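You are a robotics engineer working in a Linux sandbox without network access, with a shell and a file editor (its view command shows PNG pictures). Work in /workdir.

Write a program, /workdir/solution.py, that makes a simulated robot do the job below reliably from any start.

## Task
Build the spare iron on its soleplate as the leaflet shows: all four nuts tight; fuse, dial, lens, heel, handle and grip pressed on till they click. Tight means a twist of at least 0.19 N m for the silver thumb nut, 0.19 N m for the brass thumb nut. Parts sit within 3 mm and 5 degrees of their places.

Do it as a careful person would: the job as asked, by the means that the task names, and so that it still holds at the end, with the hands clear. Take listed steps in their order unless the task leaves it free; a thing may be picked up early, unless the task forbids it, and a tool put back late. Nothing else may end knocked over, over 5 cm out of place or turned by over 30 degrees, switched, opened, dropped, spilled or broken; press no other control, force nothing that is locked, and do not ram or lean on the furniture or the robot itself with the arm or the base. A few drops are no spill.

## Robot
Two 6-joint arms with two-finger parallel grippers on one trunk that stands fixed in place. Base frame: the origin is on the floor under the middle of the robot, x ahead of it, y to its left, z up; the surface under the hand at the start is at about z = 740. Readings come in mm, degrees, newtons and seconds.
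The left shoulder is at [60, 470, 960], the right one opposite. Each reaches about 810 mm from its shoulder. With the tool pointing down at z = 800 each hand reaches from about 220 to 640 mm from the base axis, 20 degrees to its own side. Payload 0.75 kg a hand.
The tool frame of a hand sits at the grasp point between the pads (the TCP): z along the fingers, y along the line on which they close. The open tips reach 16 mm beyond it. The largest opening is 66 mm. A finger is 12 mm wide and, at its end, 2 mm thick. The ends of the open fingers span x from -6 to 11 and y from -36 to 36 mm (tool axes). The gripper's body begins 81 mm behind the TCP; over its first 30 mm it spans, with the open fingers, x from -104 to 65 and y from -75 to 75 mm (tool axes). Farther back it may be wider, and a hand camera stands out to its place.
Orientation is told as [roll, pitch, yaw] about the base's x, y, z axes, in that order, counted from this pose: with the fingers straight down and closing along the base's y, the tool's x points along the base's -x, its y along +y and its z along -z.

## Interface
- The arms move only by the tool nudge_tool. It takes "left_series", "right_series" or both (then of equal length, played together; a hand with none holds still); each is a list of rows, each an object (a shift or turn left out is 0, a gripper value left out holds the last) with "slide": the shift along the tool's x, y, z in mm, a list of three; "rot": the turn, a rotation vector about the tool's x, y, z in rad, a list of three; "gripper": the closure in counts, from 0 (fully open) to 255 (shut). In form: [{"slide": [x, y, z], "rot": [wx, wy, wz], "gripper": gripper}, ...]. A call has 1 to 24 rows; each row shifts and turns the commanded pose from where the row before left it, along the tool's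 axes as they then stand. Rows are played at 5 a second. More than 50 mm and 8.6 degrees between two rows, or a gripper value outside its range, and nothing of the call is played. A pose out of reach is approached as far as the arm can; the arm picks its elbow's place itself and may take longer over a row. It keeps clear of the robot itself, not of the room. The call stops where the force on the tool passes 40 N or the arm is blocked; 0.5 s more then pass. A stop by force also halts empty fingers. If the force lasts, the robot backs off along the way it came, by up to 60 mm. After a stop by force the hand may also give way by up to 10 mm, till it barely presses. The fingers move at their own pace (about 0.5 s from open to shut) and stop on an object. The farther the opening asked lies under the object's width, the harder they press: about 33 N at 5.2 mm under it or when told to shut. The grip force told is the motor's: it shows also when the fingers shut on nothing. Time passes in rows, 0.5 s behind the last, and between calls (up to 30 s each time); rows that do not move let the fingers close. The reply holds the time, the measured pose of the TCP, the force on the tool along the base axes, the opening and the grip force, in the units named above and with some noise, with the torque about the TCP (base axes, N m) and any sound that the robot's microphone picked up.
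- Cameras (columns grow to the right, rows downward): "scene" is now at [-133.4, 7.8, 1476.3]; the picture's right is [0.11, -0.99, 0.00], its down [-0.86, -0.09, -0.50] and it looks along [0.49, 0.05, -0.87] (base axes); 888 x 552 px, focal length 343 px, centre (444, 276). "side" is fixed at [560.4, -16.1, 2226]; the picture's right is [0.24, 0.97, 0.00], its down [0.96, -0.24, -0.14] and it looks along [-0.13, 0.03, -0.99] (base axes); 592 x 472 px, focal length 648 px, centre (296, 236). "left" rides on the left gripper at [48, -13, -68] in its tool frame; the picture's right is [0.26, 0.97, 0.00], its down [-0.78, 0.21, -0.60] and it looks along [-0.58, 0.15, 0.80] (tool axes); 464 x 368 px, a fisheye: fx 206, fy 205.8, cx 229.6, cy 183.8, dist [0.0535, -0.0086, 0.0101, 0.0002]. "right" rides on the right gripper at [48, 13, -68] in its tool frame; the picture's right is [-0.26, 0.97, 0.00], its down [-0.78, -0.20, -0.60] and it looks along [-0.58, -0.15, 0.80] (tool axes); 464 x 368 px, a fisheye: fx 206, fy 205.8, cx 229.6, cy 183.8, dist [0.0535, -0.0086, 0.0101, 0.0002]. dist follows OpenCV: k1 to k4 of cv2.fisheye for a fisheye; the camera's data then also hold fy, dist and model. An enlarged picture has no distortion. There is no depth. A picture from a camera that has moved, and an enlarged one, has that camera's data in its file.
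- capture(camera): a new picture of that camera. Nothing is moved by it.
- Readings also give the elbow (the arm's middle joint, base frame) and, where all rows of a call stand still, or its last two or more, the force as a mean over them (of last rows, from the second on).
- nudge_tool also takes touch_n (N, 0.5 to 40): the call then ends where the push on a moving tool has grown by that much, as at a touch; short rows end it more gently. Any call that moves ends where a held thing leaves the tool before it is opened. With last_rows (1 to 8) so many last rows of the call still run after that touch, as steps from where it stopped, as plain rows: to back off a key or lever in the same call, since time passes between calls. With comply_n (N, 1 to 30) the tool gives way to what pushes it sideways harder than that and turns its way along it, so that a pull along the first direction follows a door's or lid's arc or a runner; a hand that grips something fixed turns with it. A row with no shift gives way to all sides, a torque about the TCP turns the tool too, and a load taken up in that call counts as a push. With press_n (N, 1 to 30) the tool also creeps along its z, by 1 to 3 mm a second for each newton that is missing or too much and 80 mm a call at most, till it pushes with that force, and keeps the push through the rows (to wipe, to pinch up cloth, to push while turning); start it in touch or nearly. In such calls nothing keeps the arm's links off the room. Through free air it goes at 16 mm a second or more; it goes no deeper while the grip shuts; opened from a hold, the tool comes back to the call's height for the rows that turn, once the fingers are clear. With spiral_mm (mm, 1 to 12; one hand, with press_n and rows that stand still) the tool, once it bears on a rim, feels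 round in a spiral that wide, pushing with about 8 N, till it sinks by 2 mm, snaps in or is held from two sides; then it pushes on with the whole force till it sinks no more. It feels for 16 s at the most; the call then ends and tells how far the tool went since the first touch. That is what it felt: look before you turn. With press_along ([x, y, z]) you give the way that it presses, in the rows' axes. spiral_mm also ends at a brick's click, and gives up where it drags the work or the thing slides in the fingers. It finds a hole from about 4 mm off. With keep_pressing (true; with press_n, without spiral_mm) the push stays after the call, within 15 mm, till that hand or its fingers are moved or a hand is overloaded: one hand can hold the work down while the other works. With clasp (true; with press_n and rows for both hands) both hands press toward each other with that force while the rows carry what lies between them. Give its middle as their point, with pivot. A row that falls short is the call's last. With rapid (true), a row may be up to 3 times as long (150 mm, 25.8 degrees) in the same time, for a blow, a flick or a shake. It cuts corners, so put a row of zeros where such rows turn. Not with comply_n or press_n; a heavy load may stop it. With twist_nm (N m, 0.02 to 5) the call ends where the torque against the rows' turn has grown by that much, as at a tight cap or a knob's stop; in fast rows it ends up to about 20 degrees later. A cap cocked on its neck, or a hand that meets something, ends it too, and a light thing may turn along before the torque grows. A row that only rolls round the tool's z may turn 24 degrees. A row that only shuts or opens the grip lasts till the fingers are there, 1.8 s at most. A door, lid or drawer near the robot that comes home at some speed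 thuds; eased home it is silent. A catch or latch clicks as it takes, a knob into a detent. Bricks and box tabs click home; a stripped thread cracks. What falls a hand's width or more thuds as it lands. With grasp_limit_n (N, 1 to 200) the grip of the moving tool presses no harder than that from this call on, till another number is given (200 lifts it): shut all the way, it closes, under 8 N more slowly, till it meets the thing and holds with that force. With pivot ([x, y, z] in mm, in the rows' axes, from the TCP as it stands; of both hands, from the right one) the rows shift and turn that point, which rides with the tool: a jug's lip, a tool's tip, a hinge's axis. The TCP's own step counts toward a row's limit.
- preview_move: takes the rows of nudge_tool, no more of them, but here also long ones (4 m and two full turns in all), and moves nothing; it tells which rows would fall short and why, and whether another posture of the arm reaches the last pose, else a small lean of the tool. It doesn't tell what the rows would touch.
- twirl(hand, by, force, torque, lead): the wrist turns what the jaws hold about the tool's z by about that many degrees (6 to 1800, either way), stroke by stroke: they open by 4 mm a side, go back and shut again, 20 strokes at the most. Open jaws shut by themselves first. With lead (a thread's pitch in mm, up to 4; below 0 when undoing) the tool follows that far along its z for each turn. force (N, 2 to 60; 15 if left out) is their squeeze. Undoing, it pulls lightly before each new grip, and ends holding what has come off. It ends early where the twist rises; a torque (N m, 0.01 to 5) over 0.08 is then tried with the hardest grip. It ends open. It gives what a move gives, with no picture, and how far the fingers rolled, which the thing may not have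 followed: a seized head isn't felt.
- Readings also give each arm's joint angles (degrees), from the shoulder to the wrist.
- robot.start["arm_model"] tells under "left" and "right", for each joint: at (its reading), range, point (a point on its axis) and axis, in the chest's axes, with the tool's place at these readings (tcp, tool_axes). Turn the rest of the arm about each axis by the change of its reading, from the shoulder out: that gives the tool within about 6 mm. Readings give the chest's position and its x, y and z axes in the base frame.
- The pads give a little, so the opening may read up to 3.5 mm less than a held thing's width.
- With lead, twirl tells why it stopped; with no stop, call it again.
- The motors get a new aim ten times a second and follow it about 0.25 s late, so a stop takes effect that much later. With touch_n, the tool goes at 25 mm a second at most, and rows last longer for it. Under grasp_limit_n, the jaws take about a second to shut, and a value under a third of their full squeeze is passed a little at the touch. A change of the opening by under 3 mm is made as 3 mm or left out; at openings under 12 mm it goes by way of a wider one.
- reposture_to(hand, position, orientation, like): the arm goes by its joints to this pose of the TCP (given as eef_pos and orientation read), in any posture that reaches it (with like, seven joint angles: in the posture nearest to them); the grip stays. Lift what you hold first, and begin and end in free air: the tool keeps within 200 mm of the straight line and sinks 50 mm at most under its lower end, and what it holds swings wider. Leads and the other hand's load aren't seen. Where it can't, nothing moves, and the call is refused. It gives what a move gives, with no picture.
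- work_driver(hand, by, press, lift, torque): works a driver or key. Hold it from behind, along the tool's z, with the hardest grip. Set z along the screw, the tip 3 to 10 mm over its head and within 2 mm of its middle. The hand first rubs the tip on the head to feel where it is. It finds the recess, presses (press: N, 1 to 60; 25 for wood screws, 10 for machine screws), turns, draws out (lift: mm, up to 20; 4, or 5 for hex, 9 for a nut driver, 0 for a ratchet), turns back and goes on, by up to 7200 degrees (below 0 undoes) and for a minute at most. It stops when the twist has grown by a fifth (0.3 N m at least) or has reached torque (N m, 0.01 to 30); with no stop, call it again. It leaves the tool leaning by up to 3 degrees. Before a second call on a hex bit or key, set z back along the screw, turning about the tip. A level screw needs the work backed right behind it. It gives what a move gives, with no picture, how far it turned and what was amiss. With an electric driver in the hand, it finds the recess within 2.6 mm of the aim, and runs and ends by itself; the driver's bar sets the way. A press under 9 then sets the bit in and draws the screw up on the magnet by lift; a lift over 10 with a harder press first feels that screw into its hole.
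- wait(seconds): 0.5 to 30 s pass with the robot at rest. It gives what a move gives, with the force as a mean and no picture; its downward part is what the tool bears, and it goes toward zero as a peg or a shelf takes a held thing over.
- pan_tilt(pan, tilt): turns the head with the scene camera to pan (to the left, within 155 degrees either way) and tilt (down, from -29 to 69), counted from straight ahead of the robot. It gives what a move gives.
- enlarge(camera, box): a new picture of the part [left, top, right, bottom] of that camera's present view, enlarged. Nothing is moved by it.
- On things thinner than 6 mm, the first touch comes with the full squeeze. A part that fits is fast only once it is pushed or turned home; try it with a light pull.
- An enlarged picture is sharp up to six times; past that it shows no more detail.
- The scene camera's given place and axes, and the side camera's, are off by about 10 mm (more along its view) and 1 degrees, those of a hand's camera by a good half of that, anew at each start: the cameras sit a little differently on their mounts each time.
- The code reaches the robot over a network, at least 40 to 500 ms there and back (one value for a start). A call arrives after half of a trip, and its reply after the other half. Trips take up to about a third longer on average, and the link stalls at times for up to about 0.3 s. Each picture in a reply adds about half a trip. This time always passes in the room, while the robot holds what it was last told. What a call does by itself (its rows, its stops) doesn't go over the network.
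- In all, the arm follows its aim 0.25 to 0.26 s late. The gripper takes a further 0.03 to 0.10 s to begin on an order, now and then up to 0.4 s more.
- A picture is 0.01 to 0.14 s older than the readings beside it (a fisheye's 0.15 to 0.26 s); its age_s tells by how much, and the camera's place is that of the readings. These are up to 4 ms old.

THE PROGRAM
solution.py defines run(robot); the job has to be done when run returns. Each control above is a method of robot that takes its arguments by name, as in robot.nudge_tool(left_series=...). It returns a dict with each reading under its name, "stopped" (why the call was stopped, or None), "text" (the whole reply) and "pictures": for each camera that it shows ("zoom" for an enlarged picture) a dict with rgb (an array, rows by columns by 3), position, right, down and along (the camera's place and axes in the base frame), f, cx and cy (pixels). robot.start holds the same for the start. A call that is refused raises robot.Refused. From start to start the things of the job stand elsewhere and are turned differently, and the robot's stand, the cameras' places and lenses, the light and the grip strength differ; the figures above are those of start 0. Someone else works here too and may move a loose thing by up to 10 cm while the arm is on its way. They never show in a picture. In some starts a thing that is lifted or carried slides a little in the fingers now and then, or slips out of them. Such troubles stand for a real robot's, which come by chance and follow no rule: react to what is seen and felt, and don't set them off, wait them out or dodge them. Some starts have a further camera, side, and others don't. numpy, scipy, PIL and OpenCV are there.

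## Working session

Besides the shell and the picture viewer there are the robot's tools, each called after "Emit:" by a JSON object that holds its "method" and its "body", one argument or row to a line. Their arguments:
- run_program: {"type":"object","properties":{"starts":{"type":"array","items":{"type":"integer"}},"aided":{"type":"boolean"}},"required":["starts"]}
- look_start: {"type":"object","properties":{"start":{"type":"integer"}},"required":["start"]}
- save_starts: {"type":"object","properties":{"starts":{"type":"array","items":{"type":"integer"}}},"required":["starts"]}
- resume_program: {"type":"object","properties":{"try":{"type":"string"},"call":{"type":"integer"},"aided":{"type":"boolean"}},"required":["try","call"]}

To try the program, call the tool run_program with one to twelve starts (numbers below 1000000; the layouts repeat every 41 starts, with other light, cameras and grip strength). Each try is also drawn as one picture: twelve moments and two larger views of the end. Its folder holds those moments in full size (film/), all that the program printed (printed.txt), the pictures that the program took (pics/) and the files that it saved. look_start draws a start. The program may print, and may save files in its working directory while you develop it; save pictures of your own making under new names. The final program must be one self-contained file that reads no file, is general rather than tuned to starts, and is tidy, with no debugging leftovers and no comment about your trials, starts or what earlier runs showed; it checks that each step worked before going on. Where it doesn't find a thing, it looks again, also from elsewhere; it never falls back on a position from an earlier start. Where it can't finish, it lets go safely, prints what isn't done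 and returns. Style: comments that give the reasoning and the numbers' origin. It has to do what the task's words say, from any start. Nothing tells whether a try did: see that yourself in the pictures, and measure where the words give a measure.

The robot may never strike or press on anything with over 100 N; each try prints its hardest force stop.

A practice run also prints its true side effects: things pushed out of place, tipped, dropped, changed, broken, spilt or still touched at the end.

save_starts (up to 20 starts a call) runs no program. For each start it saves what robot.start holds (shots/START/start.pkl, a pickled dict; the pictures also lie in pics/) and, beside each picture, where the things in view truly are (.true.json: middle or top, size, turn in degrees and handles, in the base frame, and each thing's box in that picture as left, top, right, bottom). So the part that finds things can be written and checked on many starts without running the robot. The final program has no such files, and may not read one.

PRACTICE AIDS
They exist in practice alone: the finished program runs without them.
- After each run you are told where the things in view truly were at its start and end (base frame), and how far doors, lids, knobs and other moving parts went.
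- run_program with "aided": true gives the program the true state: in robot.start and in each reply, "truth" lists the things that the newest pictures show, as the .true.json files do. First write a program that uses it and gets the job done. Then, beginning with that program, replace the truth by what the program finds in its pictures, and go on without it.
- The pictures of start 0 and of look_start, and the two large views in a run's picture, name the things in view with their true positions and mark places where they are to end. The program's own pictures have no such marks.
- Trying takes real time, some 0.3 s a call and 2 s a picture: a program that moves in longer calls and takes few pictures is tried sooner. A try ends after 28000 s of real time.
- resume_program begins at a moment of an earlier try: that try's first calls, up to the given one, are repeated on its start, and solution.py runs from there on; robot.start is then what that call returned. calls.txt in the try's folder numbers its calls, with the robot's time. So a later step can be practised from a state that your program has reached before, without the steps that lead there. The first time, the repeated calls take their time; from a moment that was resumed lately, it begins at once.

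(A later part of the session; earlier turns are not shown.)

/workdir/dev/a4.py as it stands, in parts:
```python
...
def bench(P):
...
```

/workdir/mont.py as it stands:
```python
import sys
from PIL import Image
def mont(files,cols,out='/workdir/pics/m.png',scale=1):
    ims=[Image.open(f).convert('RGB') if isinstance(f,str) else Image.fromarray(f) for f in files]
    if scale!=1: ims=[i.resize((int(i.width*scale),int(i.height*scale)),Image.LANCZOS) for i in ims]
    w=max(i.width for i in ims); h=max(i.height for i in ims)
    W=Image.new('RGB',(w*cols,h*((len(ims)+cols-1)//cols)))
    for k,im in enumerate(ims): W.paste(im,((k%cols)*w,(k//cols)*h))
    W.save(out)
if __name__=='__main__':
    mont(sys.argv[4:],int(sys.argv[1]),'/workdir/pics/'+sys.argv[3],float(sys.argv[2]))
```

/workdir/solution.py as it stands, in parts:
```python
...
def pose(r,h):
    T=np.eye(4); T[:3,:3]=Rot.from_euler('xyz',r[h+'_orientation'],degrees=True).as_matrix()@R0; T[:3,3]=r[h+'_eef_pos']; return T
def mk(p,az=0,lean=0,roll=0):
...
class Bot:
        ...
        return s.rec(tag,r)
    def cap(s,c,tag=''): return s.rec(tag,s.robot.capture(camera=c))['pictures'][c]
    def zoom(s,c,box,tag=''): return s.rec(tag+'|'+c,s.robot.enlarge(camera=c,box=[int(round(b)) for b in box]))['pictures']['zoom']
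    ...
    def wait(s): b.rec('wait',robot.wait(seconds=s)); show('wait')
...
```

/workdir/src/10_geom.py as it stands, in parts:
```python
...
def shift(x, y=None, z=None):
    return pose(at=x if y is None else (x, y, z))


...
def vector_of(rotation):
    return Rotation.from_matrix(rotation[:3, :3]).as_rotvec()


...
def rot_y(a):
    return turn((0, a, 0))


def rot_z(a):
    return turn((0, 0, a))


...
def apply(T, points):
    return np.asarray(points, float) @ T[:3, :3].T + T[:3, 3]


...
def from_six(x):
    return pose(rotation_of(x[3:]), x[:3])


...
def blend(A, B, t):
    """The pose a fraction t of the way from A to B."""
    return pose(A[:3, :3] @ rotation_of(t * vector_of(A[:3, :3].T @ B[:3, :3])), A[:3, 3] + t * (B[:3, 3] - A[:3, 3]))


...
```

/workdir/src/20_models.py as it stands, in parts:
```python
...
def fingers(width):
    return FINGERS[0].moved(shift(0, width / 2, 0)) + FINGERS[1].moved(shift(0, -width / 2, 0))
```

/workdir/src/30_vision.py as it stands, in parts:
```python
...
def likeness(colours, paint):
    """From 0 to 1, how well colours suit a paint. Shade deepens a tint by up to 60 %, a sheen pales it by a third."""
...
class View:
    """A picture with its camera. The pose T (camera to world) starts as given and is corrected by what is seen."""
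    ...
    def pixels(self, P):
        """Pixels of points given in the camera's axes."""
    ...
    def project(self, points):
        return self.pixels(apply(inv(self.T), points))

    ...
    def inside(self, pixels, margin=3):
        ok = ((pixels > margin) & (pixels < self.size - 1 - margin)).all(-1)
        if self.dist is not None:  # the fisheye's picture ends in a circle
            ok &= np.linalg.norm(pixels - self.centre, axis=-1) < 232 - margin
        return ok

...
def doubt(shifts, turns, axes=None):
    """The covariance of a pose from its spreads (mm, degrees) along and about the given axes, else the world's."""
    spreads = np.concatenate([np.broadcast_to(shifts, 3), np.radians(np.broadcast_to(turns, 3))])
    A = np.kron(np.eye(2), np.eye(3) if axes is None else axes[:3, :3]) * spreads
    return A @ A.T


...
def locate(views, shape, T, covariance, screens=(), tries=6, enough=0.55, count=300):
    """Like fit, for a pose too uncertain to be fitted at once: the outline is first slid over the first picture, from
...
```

```bash
cd /workdir; cat > src/40_arm.py <<'EOF'


# ---------------------------------------------------------------------------------------------------------------------
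# The arms. All poses here are true poses in the bench's axes; joint angles are those that the motors read.
# ---------------------------------------------------------------------------------------------------------------------

# Links, from robot.start["arm_model"]: the upper arm is cranked, 300 mm along and 60 mm across.
UPPER_ARM, CRANK, FOREARM, HAND = math.hypot(300, 60), math.atan2(60, 300), 300.0, 199.8
DOWN = np.diag([-1.0, 1.0, -1.0])  # the tool's axes at roll, pitch and yaw 0
# Kept inside the real ranges by the friction band, and away from a straight elbow (11) and a straight wrist (0).
JOINT_RANGE = np.radians([[-120, 120], [-80, 64], [32, 155], [-130, 130], [10, 118], [-171, 171]])
STIFFNESS = np.array([150, 500, 400, 150, 115, 30]) * 1e3  # N mm per radian, from pressing on the table


def spin(axis, angles):
    """Rotation matrices about y (1) or z (2) for an array of angles."""
    R = np.zeros((*np.shape(angles), 3, 3))
    i, j = (axis + 1) % 3, (axis + 2) % 3
    R[..., axis, axis] = 1
    R[..., i, i] = R[..., j, j] = np.cos(angles)
    R[..., j, i] = np.sin(angles)
    R[..., i, j] = -R[..., j, i]
    return R


def forward(q):
    """The tool's pose from the shoulder, for one set of joint angles or an array of them."""
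    q = np.moveaxis(np.asarray(q), -1, 0)
    waist = spin(2, q[0])
    forearm = waist @ spin(1, q[1] + q[2])
    T = np.zeros((*q.shape[1:], 4, 4))
    T[..., :3, :3] = forearm @ spin(2, q[3]) @ spin(1, q[4]) @ spin(2, q[5])
    T[..., :3, 3] = UPPER_ARM * (waist @ spin(1, q[1] + CRANK))[..., 2] + FOREARM * forearm[..., 2] + HAND * T[..., :3, 2]
    T[..., 3, 3] = 1
    return T


def inverse(T):
    """The joint angles (elbow up, wrist bent down) for poses from the shoulder. Beyond reach the elbow is straight."""
    x, y, z = np.moveaxis(T[..., :3, 3] - HAND * T[..., :3, 2], -1, 0)
    bend = np.arccos(np.clip((x * x + y * y + z * z - UPPER_ARM ** 2 - FOREARM ** 2) / (2 * UPPER_ARM * FOREARM), -1, 1))
    waist, elbow = np.arctan2(y, x), bend + CRANK
    shoulder = np.arctan2(np.hypot(x, y), z) - np.arctan2(FOREARM * np.sin(bend), UPPER_ARM + FOREARM * np.cos(bend)) - CRANK
    M = np.swapaxes(spin(2, waist) @ spin(1, shoulder + elbow), -1, -2) @ T[..., :3, :3]
    return np.stack([waist, shoulder, elbow, np.arctan2(M[..., 1, 2], M[..., 0, 2]),
                     np.arccos(np.clip(M[..., 2, 2], -1, 1)), np.arctan2(M[..., 2, 1], -M[..., 2, 0])], -1)


def joint_room(q):
    """How far (radians) the joint nearest to the end of its range is from it; negative beyond it."""
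    return np.minimum(q - JOINT_RANGE[:, 0], JOINT_RANGE[:, 1] - q).min(-1)


def wrist_radius(q):
    return UPPER_ARM * np.sin(q[..., 1] + CRANK) + FOREARM * np.sin(q[..., 1] + q[..., 2])


def eased(length):
    """Fractions of a way that is so many full rows long: it starts within two rows and stops within three."""
    for n in itertools.count(1):
        k = np.arange(n)
        steps = np.minimum(1, np.minimum((k + 1) / 2, (n - k) / 3))
        if steps.sum() >= length:
            return np.cumsum(steps) / steps.sum()


class Trouble(Exception):
    """A step did not go as planned."""


class Arm:
    """One arm with its hand camera.

    The readings are some degrees off the true pose. A Kalman filter learns why from every picture of the bench. Its
    state is the offset of each joint, the part of that which changes with posture, the sag of three joints, and small
    errors in the places of the shoulder and of the tool.
    """
    OFFSETS, LOCAL, SAG, SHOULDER, TOOL = slice(0, 6), slice(6, 12), slice(12, 15), slice(15, 21), slice(21, 27)
    LOCAL_SPREAD = np.radians([0.08, 0.1, 0.1, 0.2, 0.2, 0.2])

    def __init__(self, robot, side):
        self.robot, self.side = robot, side
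        self.way = 1 if side == "left" else -1
        self.shoulder = shift(60, 470 * self.way, 960)
        self.base = shift(0, 0, -TABLE_Z)  # the robot's base in the bench's axes, once the bench is found
        self.state = np.zeros(27)
        self.covariance = np.diag(np.square([*np.radians([1, 1.3, 1.3, 2.3, 2, 2.3]), *self.LOCAL_SPREAD,
                                             *np.radians([0.7, 0.7, 0.7]), 12, 12, 2, *np.radians([0.15, 0.15, 1]),
                                             0.5, 0.5, 0.5, *np.radians([0.3, 0.3, 0.3])]))
        self.read(robot.start)
        self.aim, self.last_seen = self.q.copy(), self.q.copy()
        self.moving = np.ones(6)  # the way each joint was last driven
        self.extra = np.zeros((2, 6))  # the lag that the friction model misses, going down and going up
        self.told_mount = self.mount = self.wide = None

    # Where the tool is --------------------------------------------------------------------------------------------

    def read(self, reply):
        told = pose(Rotation.from_euler("xyz", reply[self.side + "_orientation"], degrees=True).as_matrix() @ DOWN,
                    reply[self.side + "_eef_pos"])
        self.q = inverse(inv(self.shoulder) @ told)
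        self.width = reply[self.side + "_width"]
        self.force = self.base[:3, :3] @ reply[self.side + "_force"]
        self.torque = self.base[:3, :3] @ reply[self.side + "_torque"]
        self.reply = reply

    def nearness(self, q):
        """How much of the posture's own error, as last seen, still holds at q."""
        return np.exp(-np.linalg.norm((q - self.last_seen) * [1, 1, 1, 0.5, 0.5, 0.3], axis=-1, keepdims=True) / 0.35)

    def joint_errors(self, q, state):
        errors = state[self.OFFSETS] + self.nearness(q) * state[self.LOCAL]
        pitch = q[..., 1] + q[..., 2]
        errors[..., [1, 2, 4]] += state[self.SAG] * np.stack([wrist_radius(q) / 500 - 1, np.sin(pitch) - 1,
                                                              np.sin(pitch + q[..., 4])], -1)
        return errors

    def tool(self, q=None, state=None):
        q, state = self.q if q is None else q, self.state if state is None else state
        return (from_six(state[self.SHOULDER]) @ self.base @ self.shoulder @ forward(q + self.joint_errors(q, state))
                @ from_six(state[self.TOOL]))

    def joints(self, T):
        """The joint angles that put the tool at T (one pose or an array of them)."""
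        true = inverse(inv(from_six(self.state[self.SHOULDER]) @ self.base @ self.shoulder) @ T
                       @ inv(from_six(self.state[self.TOOL])))
        return true - self.joint_errors(true - self.joint_errors(true, self.state), self.state)

    def sensitivity(self, point):
        """How the hand's true pose (shift at a point, turn) changes with each number of the filter's state."""
        back = inv(self.tool())
        moves = [shift(-point) @ self.tool(state=self.state + 1e-5 * e) @ back @ shift(point) for e in np.eye(27)]
        return np.array([six(move) for move in moves]).T / 1e-5

    def uncertainty(self, point):
        """The covariance of the hand's true pose, about a point."""
        keep = np.ones(27)
        keep[self.LOCAL] = near = self.nearness(self.q)[0]
        self.state, self.last_seen = self.state * keep, self.q.copy()
        self.covariance = self.covariance * np.outer(keep, keep)
        self.covariance[self.LOCAL, self.LOCAL] += np.diag(self.LOCAL_SPREAD ** 2) * max(1 - near ** 2, 0.01)
        J = self.sensitivity(point)
        return J @ self.covariance @ J.T

    def learn(self, bench):
        """Takes in a fit of the bench. It seemed displaced by as much as the hand truly is the other way."""
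        J = self.sensitivity(BENCH.middle)
        prior = np.linalg.inv(J @ self.covariance @ J.T)
        gain = self.covariance @ J.T @ prior
        self.state = self.state - gain @ bench.step
        self.covariance = self.covariance - gain @ (np.linalg.inv(prior) - np.linalg.inv(prior + bench.information)) @ gain.T

    # Looking ------------------------------------------------------------------------------------------------------

    def find_mount(self):
        """Finds where the camera truly sits, from the open fingers in its picture. They need a pale background."""
        self.read(self.robot.wait(seconds=0.5))
        view = View(self.robot.capture(camera=self.side)["pictures"][self.side])
        view.T = self.told_mount = inv(self.shoulder @ forward(self.q)) @ view.T
        found = locate([view], fingers(self.width), np.eye(4), doubt(4.5, 0.5), tries=12, enough=0.52, count=500)
        self.mount, self.wide = inv(found.T) @ view.T, view
        return found.support > 0.42

    def take(self, picture):
        """A view from a picture of this hand's camera, whose told place also gives the newest joint angles."""
        view = View(picture, self.wide.gains)
        self.q = inverse(inv(self.shoulder) @ view.T @ inv(self.told_mount))
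        view.q, view.T = self.q, self.tool() @ self.mount
        return view

    def look(self):
        return self.take(self.robot.capture(camera=self.side)["pictures"][self.side])

    def zoom(self, points, margin=10):
        """An enlarged view of points. The box is 78 pixels at least: more than six times shows nothing new."""
        self.wide.T = self.tool() @ self.mount
        p = np.clip(self.wide.project(points), 0, self.wide.size)
        side = float(np.clip(np.ptp(p, axis=0).max() + 2 * margin, 78, 300))
        low = np.clip((p.min(0) + p.max(0) - side) / 2, 0, self.wide.size - side)
        return self.take(self.robot.enlarge(camera=self.side, box=[int(b) for b in (*low, *(low + side))])["pictures"]["zoom"])

    def blinds(self):
        """The fingers, as a screen for this hand's pictures."""
        return fingers(self.width), self.tool()

    def sight_bench(self, views, screens, tries=6):
        """Fits the bench to the views and, if they bear it out, corrects the filter and the views' poses by it."""
        covariance = self.uncertainty(BENCH.middle)
        for view in views:
            view.T = self.tool(view.q) @ self.mount
        found = locate(views, BENCH, np.eye(4), covariance, [self.blinds(), *screens], tries, count=500)
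        good = found.support > 0.42 and found.count > 60 and found.surprise < 40
        if good:
            self.learn(found)
            for view in views:
                view.T = self.tool(view.q) @ self.mount
        return good

    # Moving -------------------------------------------------------------------------------------------------------

    def lag(self, q):
        """How far the command must lead each joint: gravity's sag, and friction the way the joint is moving.
        Both grow at the shoulder with the arm's reach. Measured by moving each joint to and fro."""
        reach = wrist_radius(q)
        sag = np.radians([0, -0.2 - 0.0025 * reach, -0.35, 0, -0.05, 0])
        friction = np.radians([0.13, 0.5 + 0.001 * reach, 0.45, 0.17, 0.28, 0.17])
        return sag + self.moving * friction + np.where(self.moving > 0, self.extra[1], self.extra[0])

    def give(self, q, point, force, torque=(0, 0, 0)):
        """How far the command must lead the joints for the tool to push at a point with a force (N, N mm)."""
        back = inv(self.tool(q))
        J = np.array([six(shift(-point) @ self.tool(q + 1e-5 * e) @ back @ shift(point)) for e in np.eye(6)]) / 1e-5
        return J @ np.concatenate([force, torque]) / STIFFNESS

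    def play(self, aims, opening=None, **options):
        """Commands the joint angles, a set per row. Returns why the robot stopped, or None."""
        rows, here = [], forward(self.aim)
        for there in forward(np.array(aims)):
            move = inv(here) @ there
            pieces = math.ceil(max(np.linalg.norm(move[:3, 3]) / 49, np.linalg.norm(vector_of(move)) / rad(8.5), 1e-9))
            stages = [blend(here, there, k / pieces) for k in range(pieces + 1)]
            for step in (six(inv(a) @ b) for a, b in zip(stages, stages[1:])):
                rows.append({"slide": step[:3].round(4).tolist(), "rot": step[3:].round(7).tolist()})
            here = there
        if opening is not None:
            rows[0]["gripper"] = int(round(255 * (1 - min(opening, OPEN) / OPEN)))
        self.aim = np.array(aims[-1])
        for first in range(0, len(rows), 24):
            self.read(self.robot.nudge_tool(**{self.side + "_series": rows[first:first + 24]}, **options))
            if self.reply["stopped"]:
                self.aim = self.q.copy()  # as the robot tells: the commanded pose is now the measured one
                return self.reply["stopped"]
        return None

    def leading(self, path):
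        """Commands that make the joints follow a path despite sag and friction."""
        aims, previous = [], self.q
        for q in path:
            self.moving = np.where(abs(q - previous) > rad(0.004), np.sign(q - previous), self.moving)
            aims.append(q + self.lag(q))
            previous = q
        return aims

    def follow(self, path, opening=None, free=True, rest=0, **options):
        """Follows a path of joint angles. In free air, what is missed at its end improves the friction model."""
        if joint_room(np.array(path)).min() < rad(-3):
            raise Trouble("a move would leave the arm's reach")
        aims = self.leading(path)
        stopped = self.play(aims + aims[-1:] * rest, opening, **options)
        if free and not stopped:
            missed = np.clip(path[-1] - self.q, -rad(0.6), rad(0.6))
            self.extra += missed * np.where([self.moving < 0, self.moving > 0], 0.8, 0.4)
        return stopped

    def timed(self, waypoints, speed):
        """Rows along waypoints in joint space, at a speed in mm a second and up to 7.3 degrees a row."""
        waypoints = np.array(waypoints)
        poses = forward(waypoints)
        turns = np.linalg.norm(Rotation.from_matrix(np.swapaxes(poses[:-1, :3, :3], 1, 2) @ poses[1:, :3, :3]).as_rotvec(), axis=1)
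        lengths = np.maximum(np.linalg.norm(np.diff(poses[:, :3, 3], axis=0), axis=1) / (speed / 5),
                             np.maximum(turns, abs(np.diff(waypoints, axis=0)).max(1) * 0.7) / rad(7.3))
        along = np.concatenate([[0], np.cumsum(lengths + 1e-9)])
        return np.column_stack([np.interp(eased(along[-1]) * along[-1], along, joint) for joint in waypoints.T])

    def straight(self, *poses):
        """Joint waypoints from here along straight lines through the poses."""
        poses = [self.tool(), *poses]
        return self.joints(np.array([poses[0]] + [blend(A, B, t) for A, B in zip(poses, poses[1:])
                                                  for t in np.linspace(0, 1, 9)[1:]]))

    def line(self, *poses, speed=100, **options):
        return self.follow(self.timed(self.straight(*poses), speed), **options)

    def settle(self, T, across=0.35, along=1.0, rounds=4, point=TIP):
        """Trims the pose till a point of the tool is within so many mm of its place sideways and in height."""
        for attempt in range(rounds + 1):
            off = apply(self.tool(), point) - apply(T, point)
            if np.hypot(*off[:2]) < across and abs(off[2]) < along and np.linalg.norm(vector_of(inv(T) @ self.tool())) < rad(0.6):
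                return True
            if attempt < rounds:
                self.line(T, speed=60, rest=1)
        return False

    def grip(self, opening, **options):
        return self.play([self.aim], opening, **options)

    def start_up(self):
        """Parks by an absolute move, after which the commanded pose is known exactly."""
        place = [230, 520 * self.way, 1050]  # beside the robot, out of the head camera's view of the bench
        self.read(self.robot.reposture_to(hand=self.side, position=place, orientation=[0, 0, 0]))
        self.aim = self.parked = inverse(inv(self.shoulder) @ pose(DOWN, place))


def pointing(at, heading, lean, roll=0.0):
    """A tool pose whose fingertips are at a point, leaning toward a heading. At roll 0 the camera is underneath."""
    return shift(at) @ rot_z(heading) @ rot_y(-lean) @ pose(DOWN) @ rot_z(roll) @ shift(-TIP)


# ---------------------------------------------------------------------------------------------------------------------
# The head camera
# ---------------------------------------------------------------------------------------------------------------------

def top_view(view, xs, ys, z):
    """The colours that a view shows on a level grid (rows along y), and where it shows any."""
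    X, Y = np.meshgrid(xs, ys)
    p = view.project(np.dstack([X, Y, np.full_like(X, z)]))
    return view.colours(p), view.inside(p, 1)


class Head:
    def __init__(self, robot):
        self.robot = robot
        self.wide = self.base = None

    def find_bench(self):
        """Finds the bench, and so the robot's base in the bench's axes. Other head angles are tried if need be."""
        for pan, tilt in ((0, 50), (0, 42), (12, 52), (-12, 52), (0, 60)):
            self.robot.pan_tilt(pan=pan, tilt=tilt)
            view = self.wide = View(self.robot.capture(camera="scene")["pictures"]["scene"])
            guess = self.rough_bench(view)
            found = locate([view], BENCH, guess, doubt(12, (1, 1, 2.5)), tries=6, enough=0.6, count=600)
            if found.support > 0.4 and found.count > 300:
                # The table is level and its height known; the rest of the fit's pose is the camera's error.
                level = shift(*found.T[:2, 3], TABLE_Z) @ rot_z(math.atan2(found.T[1, 0], found.T[0, 0]))
                view.T, self.base = inv(found.T) @ view.T, inv(level)
                return
        raise Trouble("the jig and its boards are not in sight")

    @staticmethod
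    def rough_bench(view, cell=6):
        """Slides and turns the pattern of two wooden boards with the slate jig between them over the table."""
        xs, ys = np.arange(-300, 1300, cell, float), np.arange(-900, 900, cell, float)
        colours, seen = top_view(view, xs, ys, TABLE_Z + BOARD_TOP)
        picture = ((likeness(colours, np.array(WOOD)) - likeness(colours, np.array(SLATE))) * seen).astype(np.float32)
        half = 85
        X, Y = np.meshgrid(*[np.arange(-half, half + 1) * cell] * 2)
        best = (-np.inf,)
        for yaw in np.radians(np.arange(-180, 180, 3)):
            x, y = X * math.cos(yaw) + Y * math.sin(yaw), Y * math.cos(yaw) - X * math.sin(yaw)
            beyond = np.maximum(abs(abs(x) - 305) - 150, abs(y + 20) - 165)  # distance outside the nearer board
            pattern = (beyond < 0) * 1.0 - (beyond > 0) * (beyond < 30) - (abs(x) < 128) * (abs(y) < 80) * 1.5
            scores = cv2.matchTemplate(picture, pattern.astype(np.float32), cv2.TM_CCORR)
            row, column = np.unravel_index(scores.argmax(), scores.shape)
            best = max(best, (scores[row, column], xs[column + half], ys[row + half], yaw))
        return shift(best[1], best[2], TABLE_Z) @ rot_z(best[3])

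    def enlarge(self, middle, width):
        """An enlarged view, so many pixels of the wide one across, about one of its pixels."""
        size = np.minimum(self.wide.size * width / self.wide.size[0], self.wide.size)
        low = np.clip(middle - size / 2, 0, self.wide.size - size)
        reply = self.robot.enlarge(camera="scene", box=[int(b) for b in (*low, *(low + size))])
        view = View(reply["pictures"]["zoom"], self.wide.gains)
        view.T = self.wide.T
        return view

    def zoom(self, points, margin=8):
        p = self.wide.project(points)
        extent = (np.ptp(p, axis=0) + 2 * margin) / self.wide.size
        return self.enlarge((p.min(0) + p.max(0)) / 2, self.wide.size[0] * max(*extent, 1 / 6))
EOF
cat > build.py <<'EOF'
import sys,glob,os
# build.py [upto] [tail files]: concatenates src/* (+ dev tails) into solution.py
upto=sys.argv[1] if len(sys.argv)>1 else '99'
s=''.join(open(f).read() for f in sorted(glob.glob('/workdir/src/*.py')) if os.path.basename(f)[:2]<=upto)
for f in sys.argv[2:]: s+='\n\n'+open(f).read()
compile(s,'solution.py','exec'); open('/workdir/solution.py','w').write(s); print(len(s.splitlines()),'lines')
EOF
cd dev; cat > a15.py <<'EOF'
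from dv import *
for st in range(6):
    L=pickle.load(open(f'../runs/006_start{st}/log.pkl','rb')); pic=[e for e in L if e['tag']=='scene'][0]['r']['pictures']['scene']
    class R:
        pan_tilt=lambda s,**k:None
        capture=lambda s,**k:{'pictures':{'scene':pic}}
    t=time.time(); H=Head(R()); H.find_bench(); B=inv(H.base); print(st,B[:3,3],math.degrees(math.atan2(B[1,0],B[0,0])),H.wide.gains,fit([H.wide],BENCH,np.eye(4),doubt(1,.1)).support,round(time.time()-t,1))
q=np.radians([[-40,30,80,20,40,100],[10,-20,120,-50,60,-30]]); print(np.degrees(inverse(forward(q))))
EOF
OMP_NUM_THREADS=1 python3 a15.py
```

```text
0 [500.43  33.8  740.  ] -89.78367801743221 [0.97 1.   1.06] 0.6595941416154061 0.4
1 [484.86 101.09 740.  ] -89.42291431501505 [1.01 1.   0.98] 0.644620046193833 0.4
2 [532.65 -16.13 740.  ] -89.98051648605154 [0.99 1.   1.07] 0.7257879426752826 0.3
3 [472.71  39.37 740.  ] -89.45885377829521 [0.95 1.   1.03] 0.6687248236068252 0.4
4 [530.36 128.99 740.  ] -89.80557538896367 [1.   1.   0.99] 0.6030584012160594 0.7
5 [485.7   49.74 740.  ] -89.80483481454588 [0.99 1.   0.98] 0.6940048572330187 0.3
[[-40.  30.  80.  20.  40. 100.]
 [ 10. -20. 120. -50.  60. -30.]]
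```

```bash
cd /workdir && ls && wc -l src/* && cat build.py
```

```text
build.py
dev
mont.py
pics
runs
shots
solution.py
src
start0
truth.py
  180 src/10_geom.py
   49 src/20_models.py
  315 src/30_vision.py
  359 src/40_arm.py
  903 total
import sys,glob,os
# build.py [upto] [tail files]: concatenates src/* (+ dev tails) into solution.py
upto=sys.argv[1] if len(sys.argv)>1 else '99'
s=''.join(open(f).read() for f in sorted(glob.glob('/workdir/src/*.py')) if os.path.basename(f)[:2]<=upto)
for f in sys.argv[2:]: s+='\n\n'+open(f).read()
compile(s,'solution.py','exec'); open('/workdir/solution.py','w').write(s); print(len(s.splitlines()),'lines')
```

```bash
cd /workdir && cat src/10_geom.py src/20_models.py
```

```text
"""Builds the spare iron on its soleplate, step by step as the leaflet shows.

Lengths are in mm, angles in radians unless a name or comment says degrees. A pose is a 4 x 4 matrix.
"""
import itertools
import math

import cv2
import numpy as np
from scipy.spatial.transform import Rotation

cv2.setNumThreads(1)
rad = math.radians
UP = np.array([0.0, 0.0, 1.0])


# ---------------------------------------------------------------------------------------------------------------------
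# Poses and meshes
# ---------------------------------------------------------------------------------------------------------------------

def unit(v):
    v = np.asarray(v, float)
    return v / np.maximum(np.linalg.norm(v, axis=-1, keepdims=True), 1e-12)


def pose(rotation=None, at=(0, 0, 0)):
    T = np.eye(4)
    if rotation is not None:
        T[:3, :3] = rotation
    T[:3, 3] = at
    return T


def shift(x, y=None, z=None):
    return pose(at=x if y is None else (x, y, z))


def rotation_of(vector):
    return cv2.Rodrigues(np.asarray(vector, float))[0]


def vector_of(rotation):
    return Rotation.from_matrix(rotation[:3, :3]).as_rotvec()


def turn(vector, about=(0, 0, 0)):
    """The turn by a rotation vector about a point."""
    R = rotation_of(vector)
    return pose(R, about - R @ about)


def rot_x(a):
    return turn((a, 0, 0))


def rot_y(a):
    return turn((0, a, 0))


def rot_z(a):
    return turn((0, 0, a))


def inv(T):
    return pose(T[:3, :3].T, -T[:3, :3].T @ T[:3, 3])


def apply(T, points):
    return np.asarray(points, float) @ T[:3, :3].T + T[:3, 3]


def six(T):
    """A small pose as its shift and rotation vector."""
    return np.concatenate([T[:3, 3], vector_of(T)])


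def from_six(x):
    return pose(rotation_of(x[3:]), x[:3])


def lever(offset):
    """Carries a small (shift, turn) from one point of a rigid body to another, offset from it."""
    A = np.eye(6)
    A[:3, 3:] = np.cross(np.eye(3), offset).T
    return A


def angle_between(a, b):
    return math.acos(float(np.clip(unit(a) @ unit(b), -1, 1)))


def wrap(a):
    return (a + math.pi) % (2 * math.pi) - math.pi


def blend(A, B, t):
    """The pose a fraction t of the way from A to B."""
    return pose(A[:3, :3] @ rotation_of(t * vector_of(A[:3, :3].T @ B[:3, :3])), A[:3, 3] + t * (B[:3, 3] - A[:3, 3]))


class Shape:
    """A mesh. Each edge knows the normals of its two faces, so that outlines and creases can be told in any view."""

    def __init__(self, triangles, ends, normals, sharp, paints=None):
        self.triangles, self.ends, self.normals, self.sharp = triangles, ends, normals, sharp
        self.paints = np.zeros((len(ends), 5)) if paints is None else paints
        self.points = np.unique(ends.reshape(-1, 3).round(3), axis=0)
        self.middle = (self.points.min(0) + self.points.max(0)) / 2
        self.radius = np.linalg.norm(self.points - self.middle, axis=1).max()

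    def __add__(self, other):
        return Shape(*(np.concatenate([getattr(self, k), getattr(other, k)])
                       for k in ("triangles", "ends", "normals", "sharp", "paints")))

    def moved(self, T):
        return Shape(apply(T, self.triangles), apply(T, self.ends), self.normals @ T[:3, :3].T, self.sharp, self.paints)

    def painted(self, paint):
        return Shape(self.triangles, self.ends, self.normals, self.sharp, np.tile(paint, (len(self.ends), 1)))


def loft(*rings, tube=False, crease=35):
    """A solid skinned over rings of points (anticlockwise, from the bottom up). A tube's last ring joins its first."""
    rings = np.array(rings, float)
    count, n = rings.shape[:2]
    points = rings.reshape(-1, 3)
    faces = [[k * n + i, k * n + (i + 1) % n, (k + 1) % count * n + (i + 1) % n, (k + 1) % count * n + i]
             for k in range(count if tube else count - 1) for i in range(n)]
    if not tube:
        faces += [list(range(n))[::-1], list(range((count - 1) * n, count * n))]
    triangles, sides = [], {}
    for face in faces:
        fan = np.array([[face[0], b, c] for b, c in zip(face[1:], face[2:])])
        corners = points[fan]
        normal = unit(np.cross(corners[:, 1] - corners[:, 0], corners[:, 2] - corners[:, 0]).sum(0))
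        triangles.append(corners)
        for a, b in zip(face, face[1:] + face[:1]):
            sides.setdefault((min(a, b), max(a, b)), []).append(normal)
    normals = np.array(list(sides.values()))
    sharp = (normals[:, 0] * normals[:, 1]).sum(1) < math.cos(rad(crease))
    return Shape(np.concatenate(triangles), points[np.array(list(sides))], normals, sharp)


def ring(outline, z):
    outline = np.asarray(outline, float)
    return np.column_stack([outline, np.broadcast_to(z, len(outline))])


def circle(r, x=0.0, y=0.0, n=24):
    a = np.arange(n) * 2 * math.pi / n
    r = r * (1 + 3.3 / n ** 2)  # puts the polygon's mean radius, not its corners, on the circle
    return np.column_stack([x + r * np.cos(a), y + r * np.sin(a)])


def rectangle(x0, x1, y0, y1):
    return np.array([[x0, y0], [x1, y0], [x1, y1], [x0, y1]], float)


def hull(rear, tip, half_widths, n=15):
    """The iron's boat-shaped outline, through half widths at even steps from its rear to its tip."""
    t = np.linspace(0, 1, n)
    x = rear + (tip - rear) * t
    w = np.polyval(np.polyfit(np.linspace(0, 1, len(half_widths)), half_widths, len(half_widths) - 1), t)
    return np.vstack([np.column_stack([x, -w]), np.column_stack([x, w])[::-1]])


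def prism(outline, z0, z1):
    return loft(ring(outline, z0), ring(outline, z1))


def lathe(profile, x=0.0, y=0.0, n=24, **kind):
    """A solid of revolution from (radius, height) pairs."""
    return loft(*(ring(circle(r, x, y, n), z) for r, z in profile), **kind)


def mark(outline, z, facing=1):
    """A line drawn on a level face, such as the rim of a hole."""
    points = ring(outline, z)
    ends = np.stack([points, np.roll(points, -1, 0)], 1)
    return Shape(np.zeros((0, 3, 3)), ends, np.broadcast_to(UP * facing, ends.shape), np.ones(len(ends), bool))


# ---------------------------------------------------------------------------------------------------------------------
# The bench, the parts and the hand. Sizes were measured by fitting these shapes to enlarged pictures.
# ---------------------------------------------------------------------------------------------------------------------

# A paint is its chroma (see chroma()), how far that may stray, and its darkest and brightest grey level.
BLACK = (0.0, 0.0, 0.15, 0, 75)
STEEL = (0.0, 0.0, 0.07, 25, 255)
WOOD = (0.17, -0.28, 0.07, 35, 255)
SLATE = (-0.085, 0.115, 0.05, 20, 170)
GRAPHITE = (-0.03, 0.06, 0.07, 0, 130)

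# The bench's axes: the origin lies on the table under the jig's middle, x points to the iron's nose, z up.
TABLE_Z = 740.0
BOARD_TOP, SOLE_TOP = 8.0, 24.5
STUDS = (-50.0, 30.0)
STUD_TOP = 83.5
STUD = [(4, SOLE_TOP), (4, 47.5), (2.9, 49), (2.9, 82), (1.8, STUD_TOP)]
BOARDS = [(-455, -155, -185, 144.5), (155, 455, -185, 144.5)]
JIG = (prism(rectangle(-128, 127.5, -79.7, 79.7), 0, 12.3).painted(SLATE)
       + prism(hull(-112.6, 121.2, (59.3, 64.2, 59, 39.3, 1.2)), 12.3, 16.5).painted(GRAPHITE)
       + (prism(hull(-99.7, 98.2, (47.3, 51, 47.1, 31.5, 1.3)), 16.5, 18.7)
          + prism(hull(-94.1, 89, (41.9, 45.7, 41.8, 27.5, 0.6)), 18.7, SOLE_TOP)
          + lathe(STUD, STUDS[0], 0, 12) + lathe(STUD, STUDS[1], 0, 12)
          + lathe([(2.3, SOLE_TOP), (2.3, 32.3), (1.3, 34.3)], -82, -18, 8)
          + lathe([(2.3, SOLE_TOP), (2.3, 32.3), (1.3, 34.3)], -82, 18, 8)).painted(STEEL))
BENCH = JIG + (prism(rectangle(*BOARDS[0]), 0, BOARD_TOP) + prism(rectangle(*BOARDS[1]), 0, BOARD_TOP)).painted(WOOD)

TIP = np.array([3.5, 0.0, 16.0])  # the middle of the fingertips' edges, in the tool's axes
OPEN = 66.0


def finger(way):
    """The finger on one side of the shut hand: a tapered blade, the roll on the camera's side and the slide's block."""
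    def span(inner, outer):
        return sorted((way * inner, way * outer))

    blade = loft(*(ring(rectangle(-1.7 - 0.355 * back, 8.4 + 0.19 * back, *span(0.1 * back, thick)), TIP[2] - back)
                   for back, thick in ((71.7, 25), (51, 22.7), (26, 12), (0, 1.1))), crease=60)
    roll = prism(circle(9.6, 16.8, 50.1, 16), *span(6.3, 25)).moved(rot_x(rad(-90)))
    return (blade + roll + prism(rectangle(-18.7, 18.7, *span(6.8, 25)), -76, -55.7)).painted(BLACK)


FINGERS = finger(1), finger(-1)


def fingers(width):
    return FINGERS[0].moved(shift(0, width / 2, 0)) + FINGERS[1].moved(shift(0, -width / 2, 0))
```

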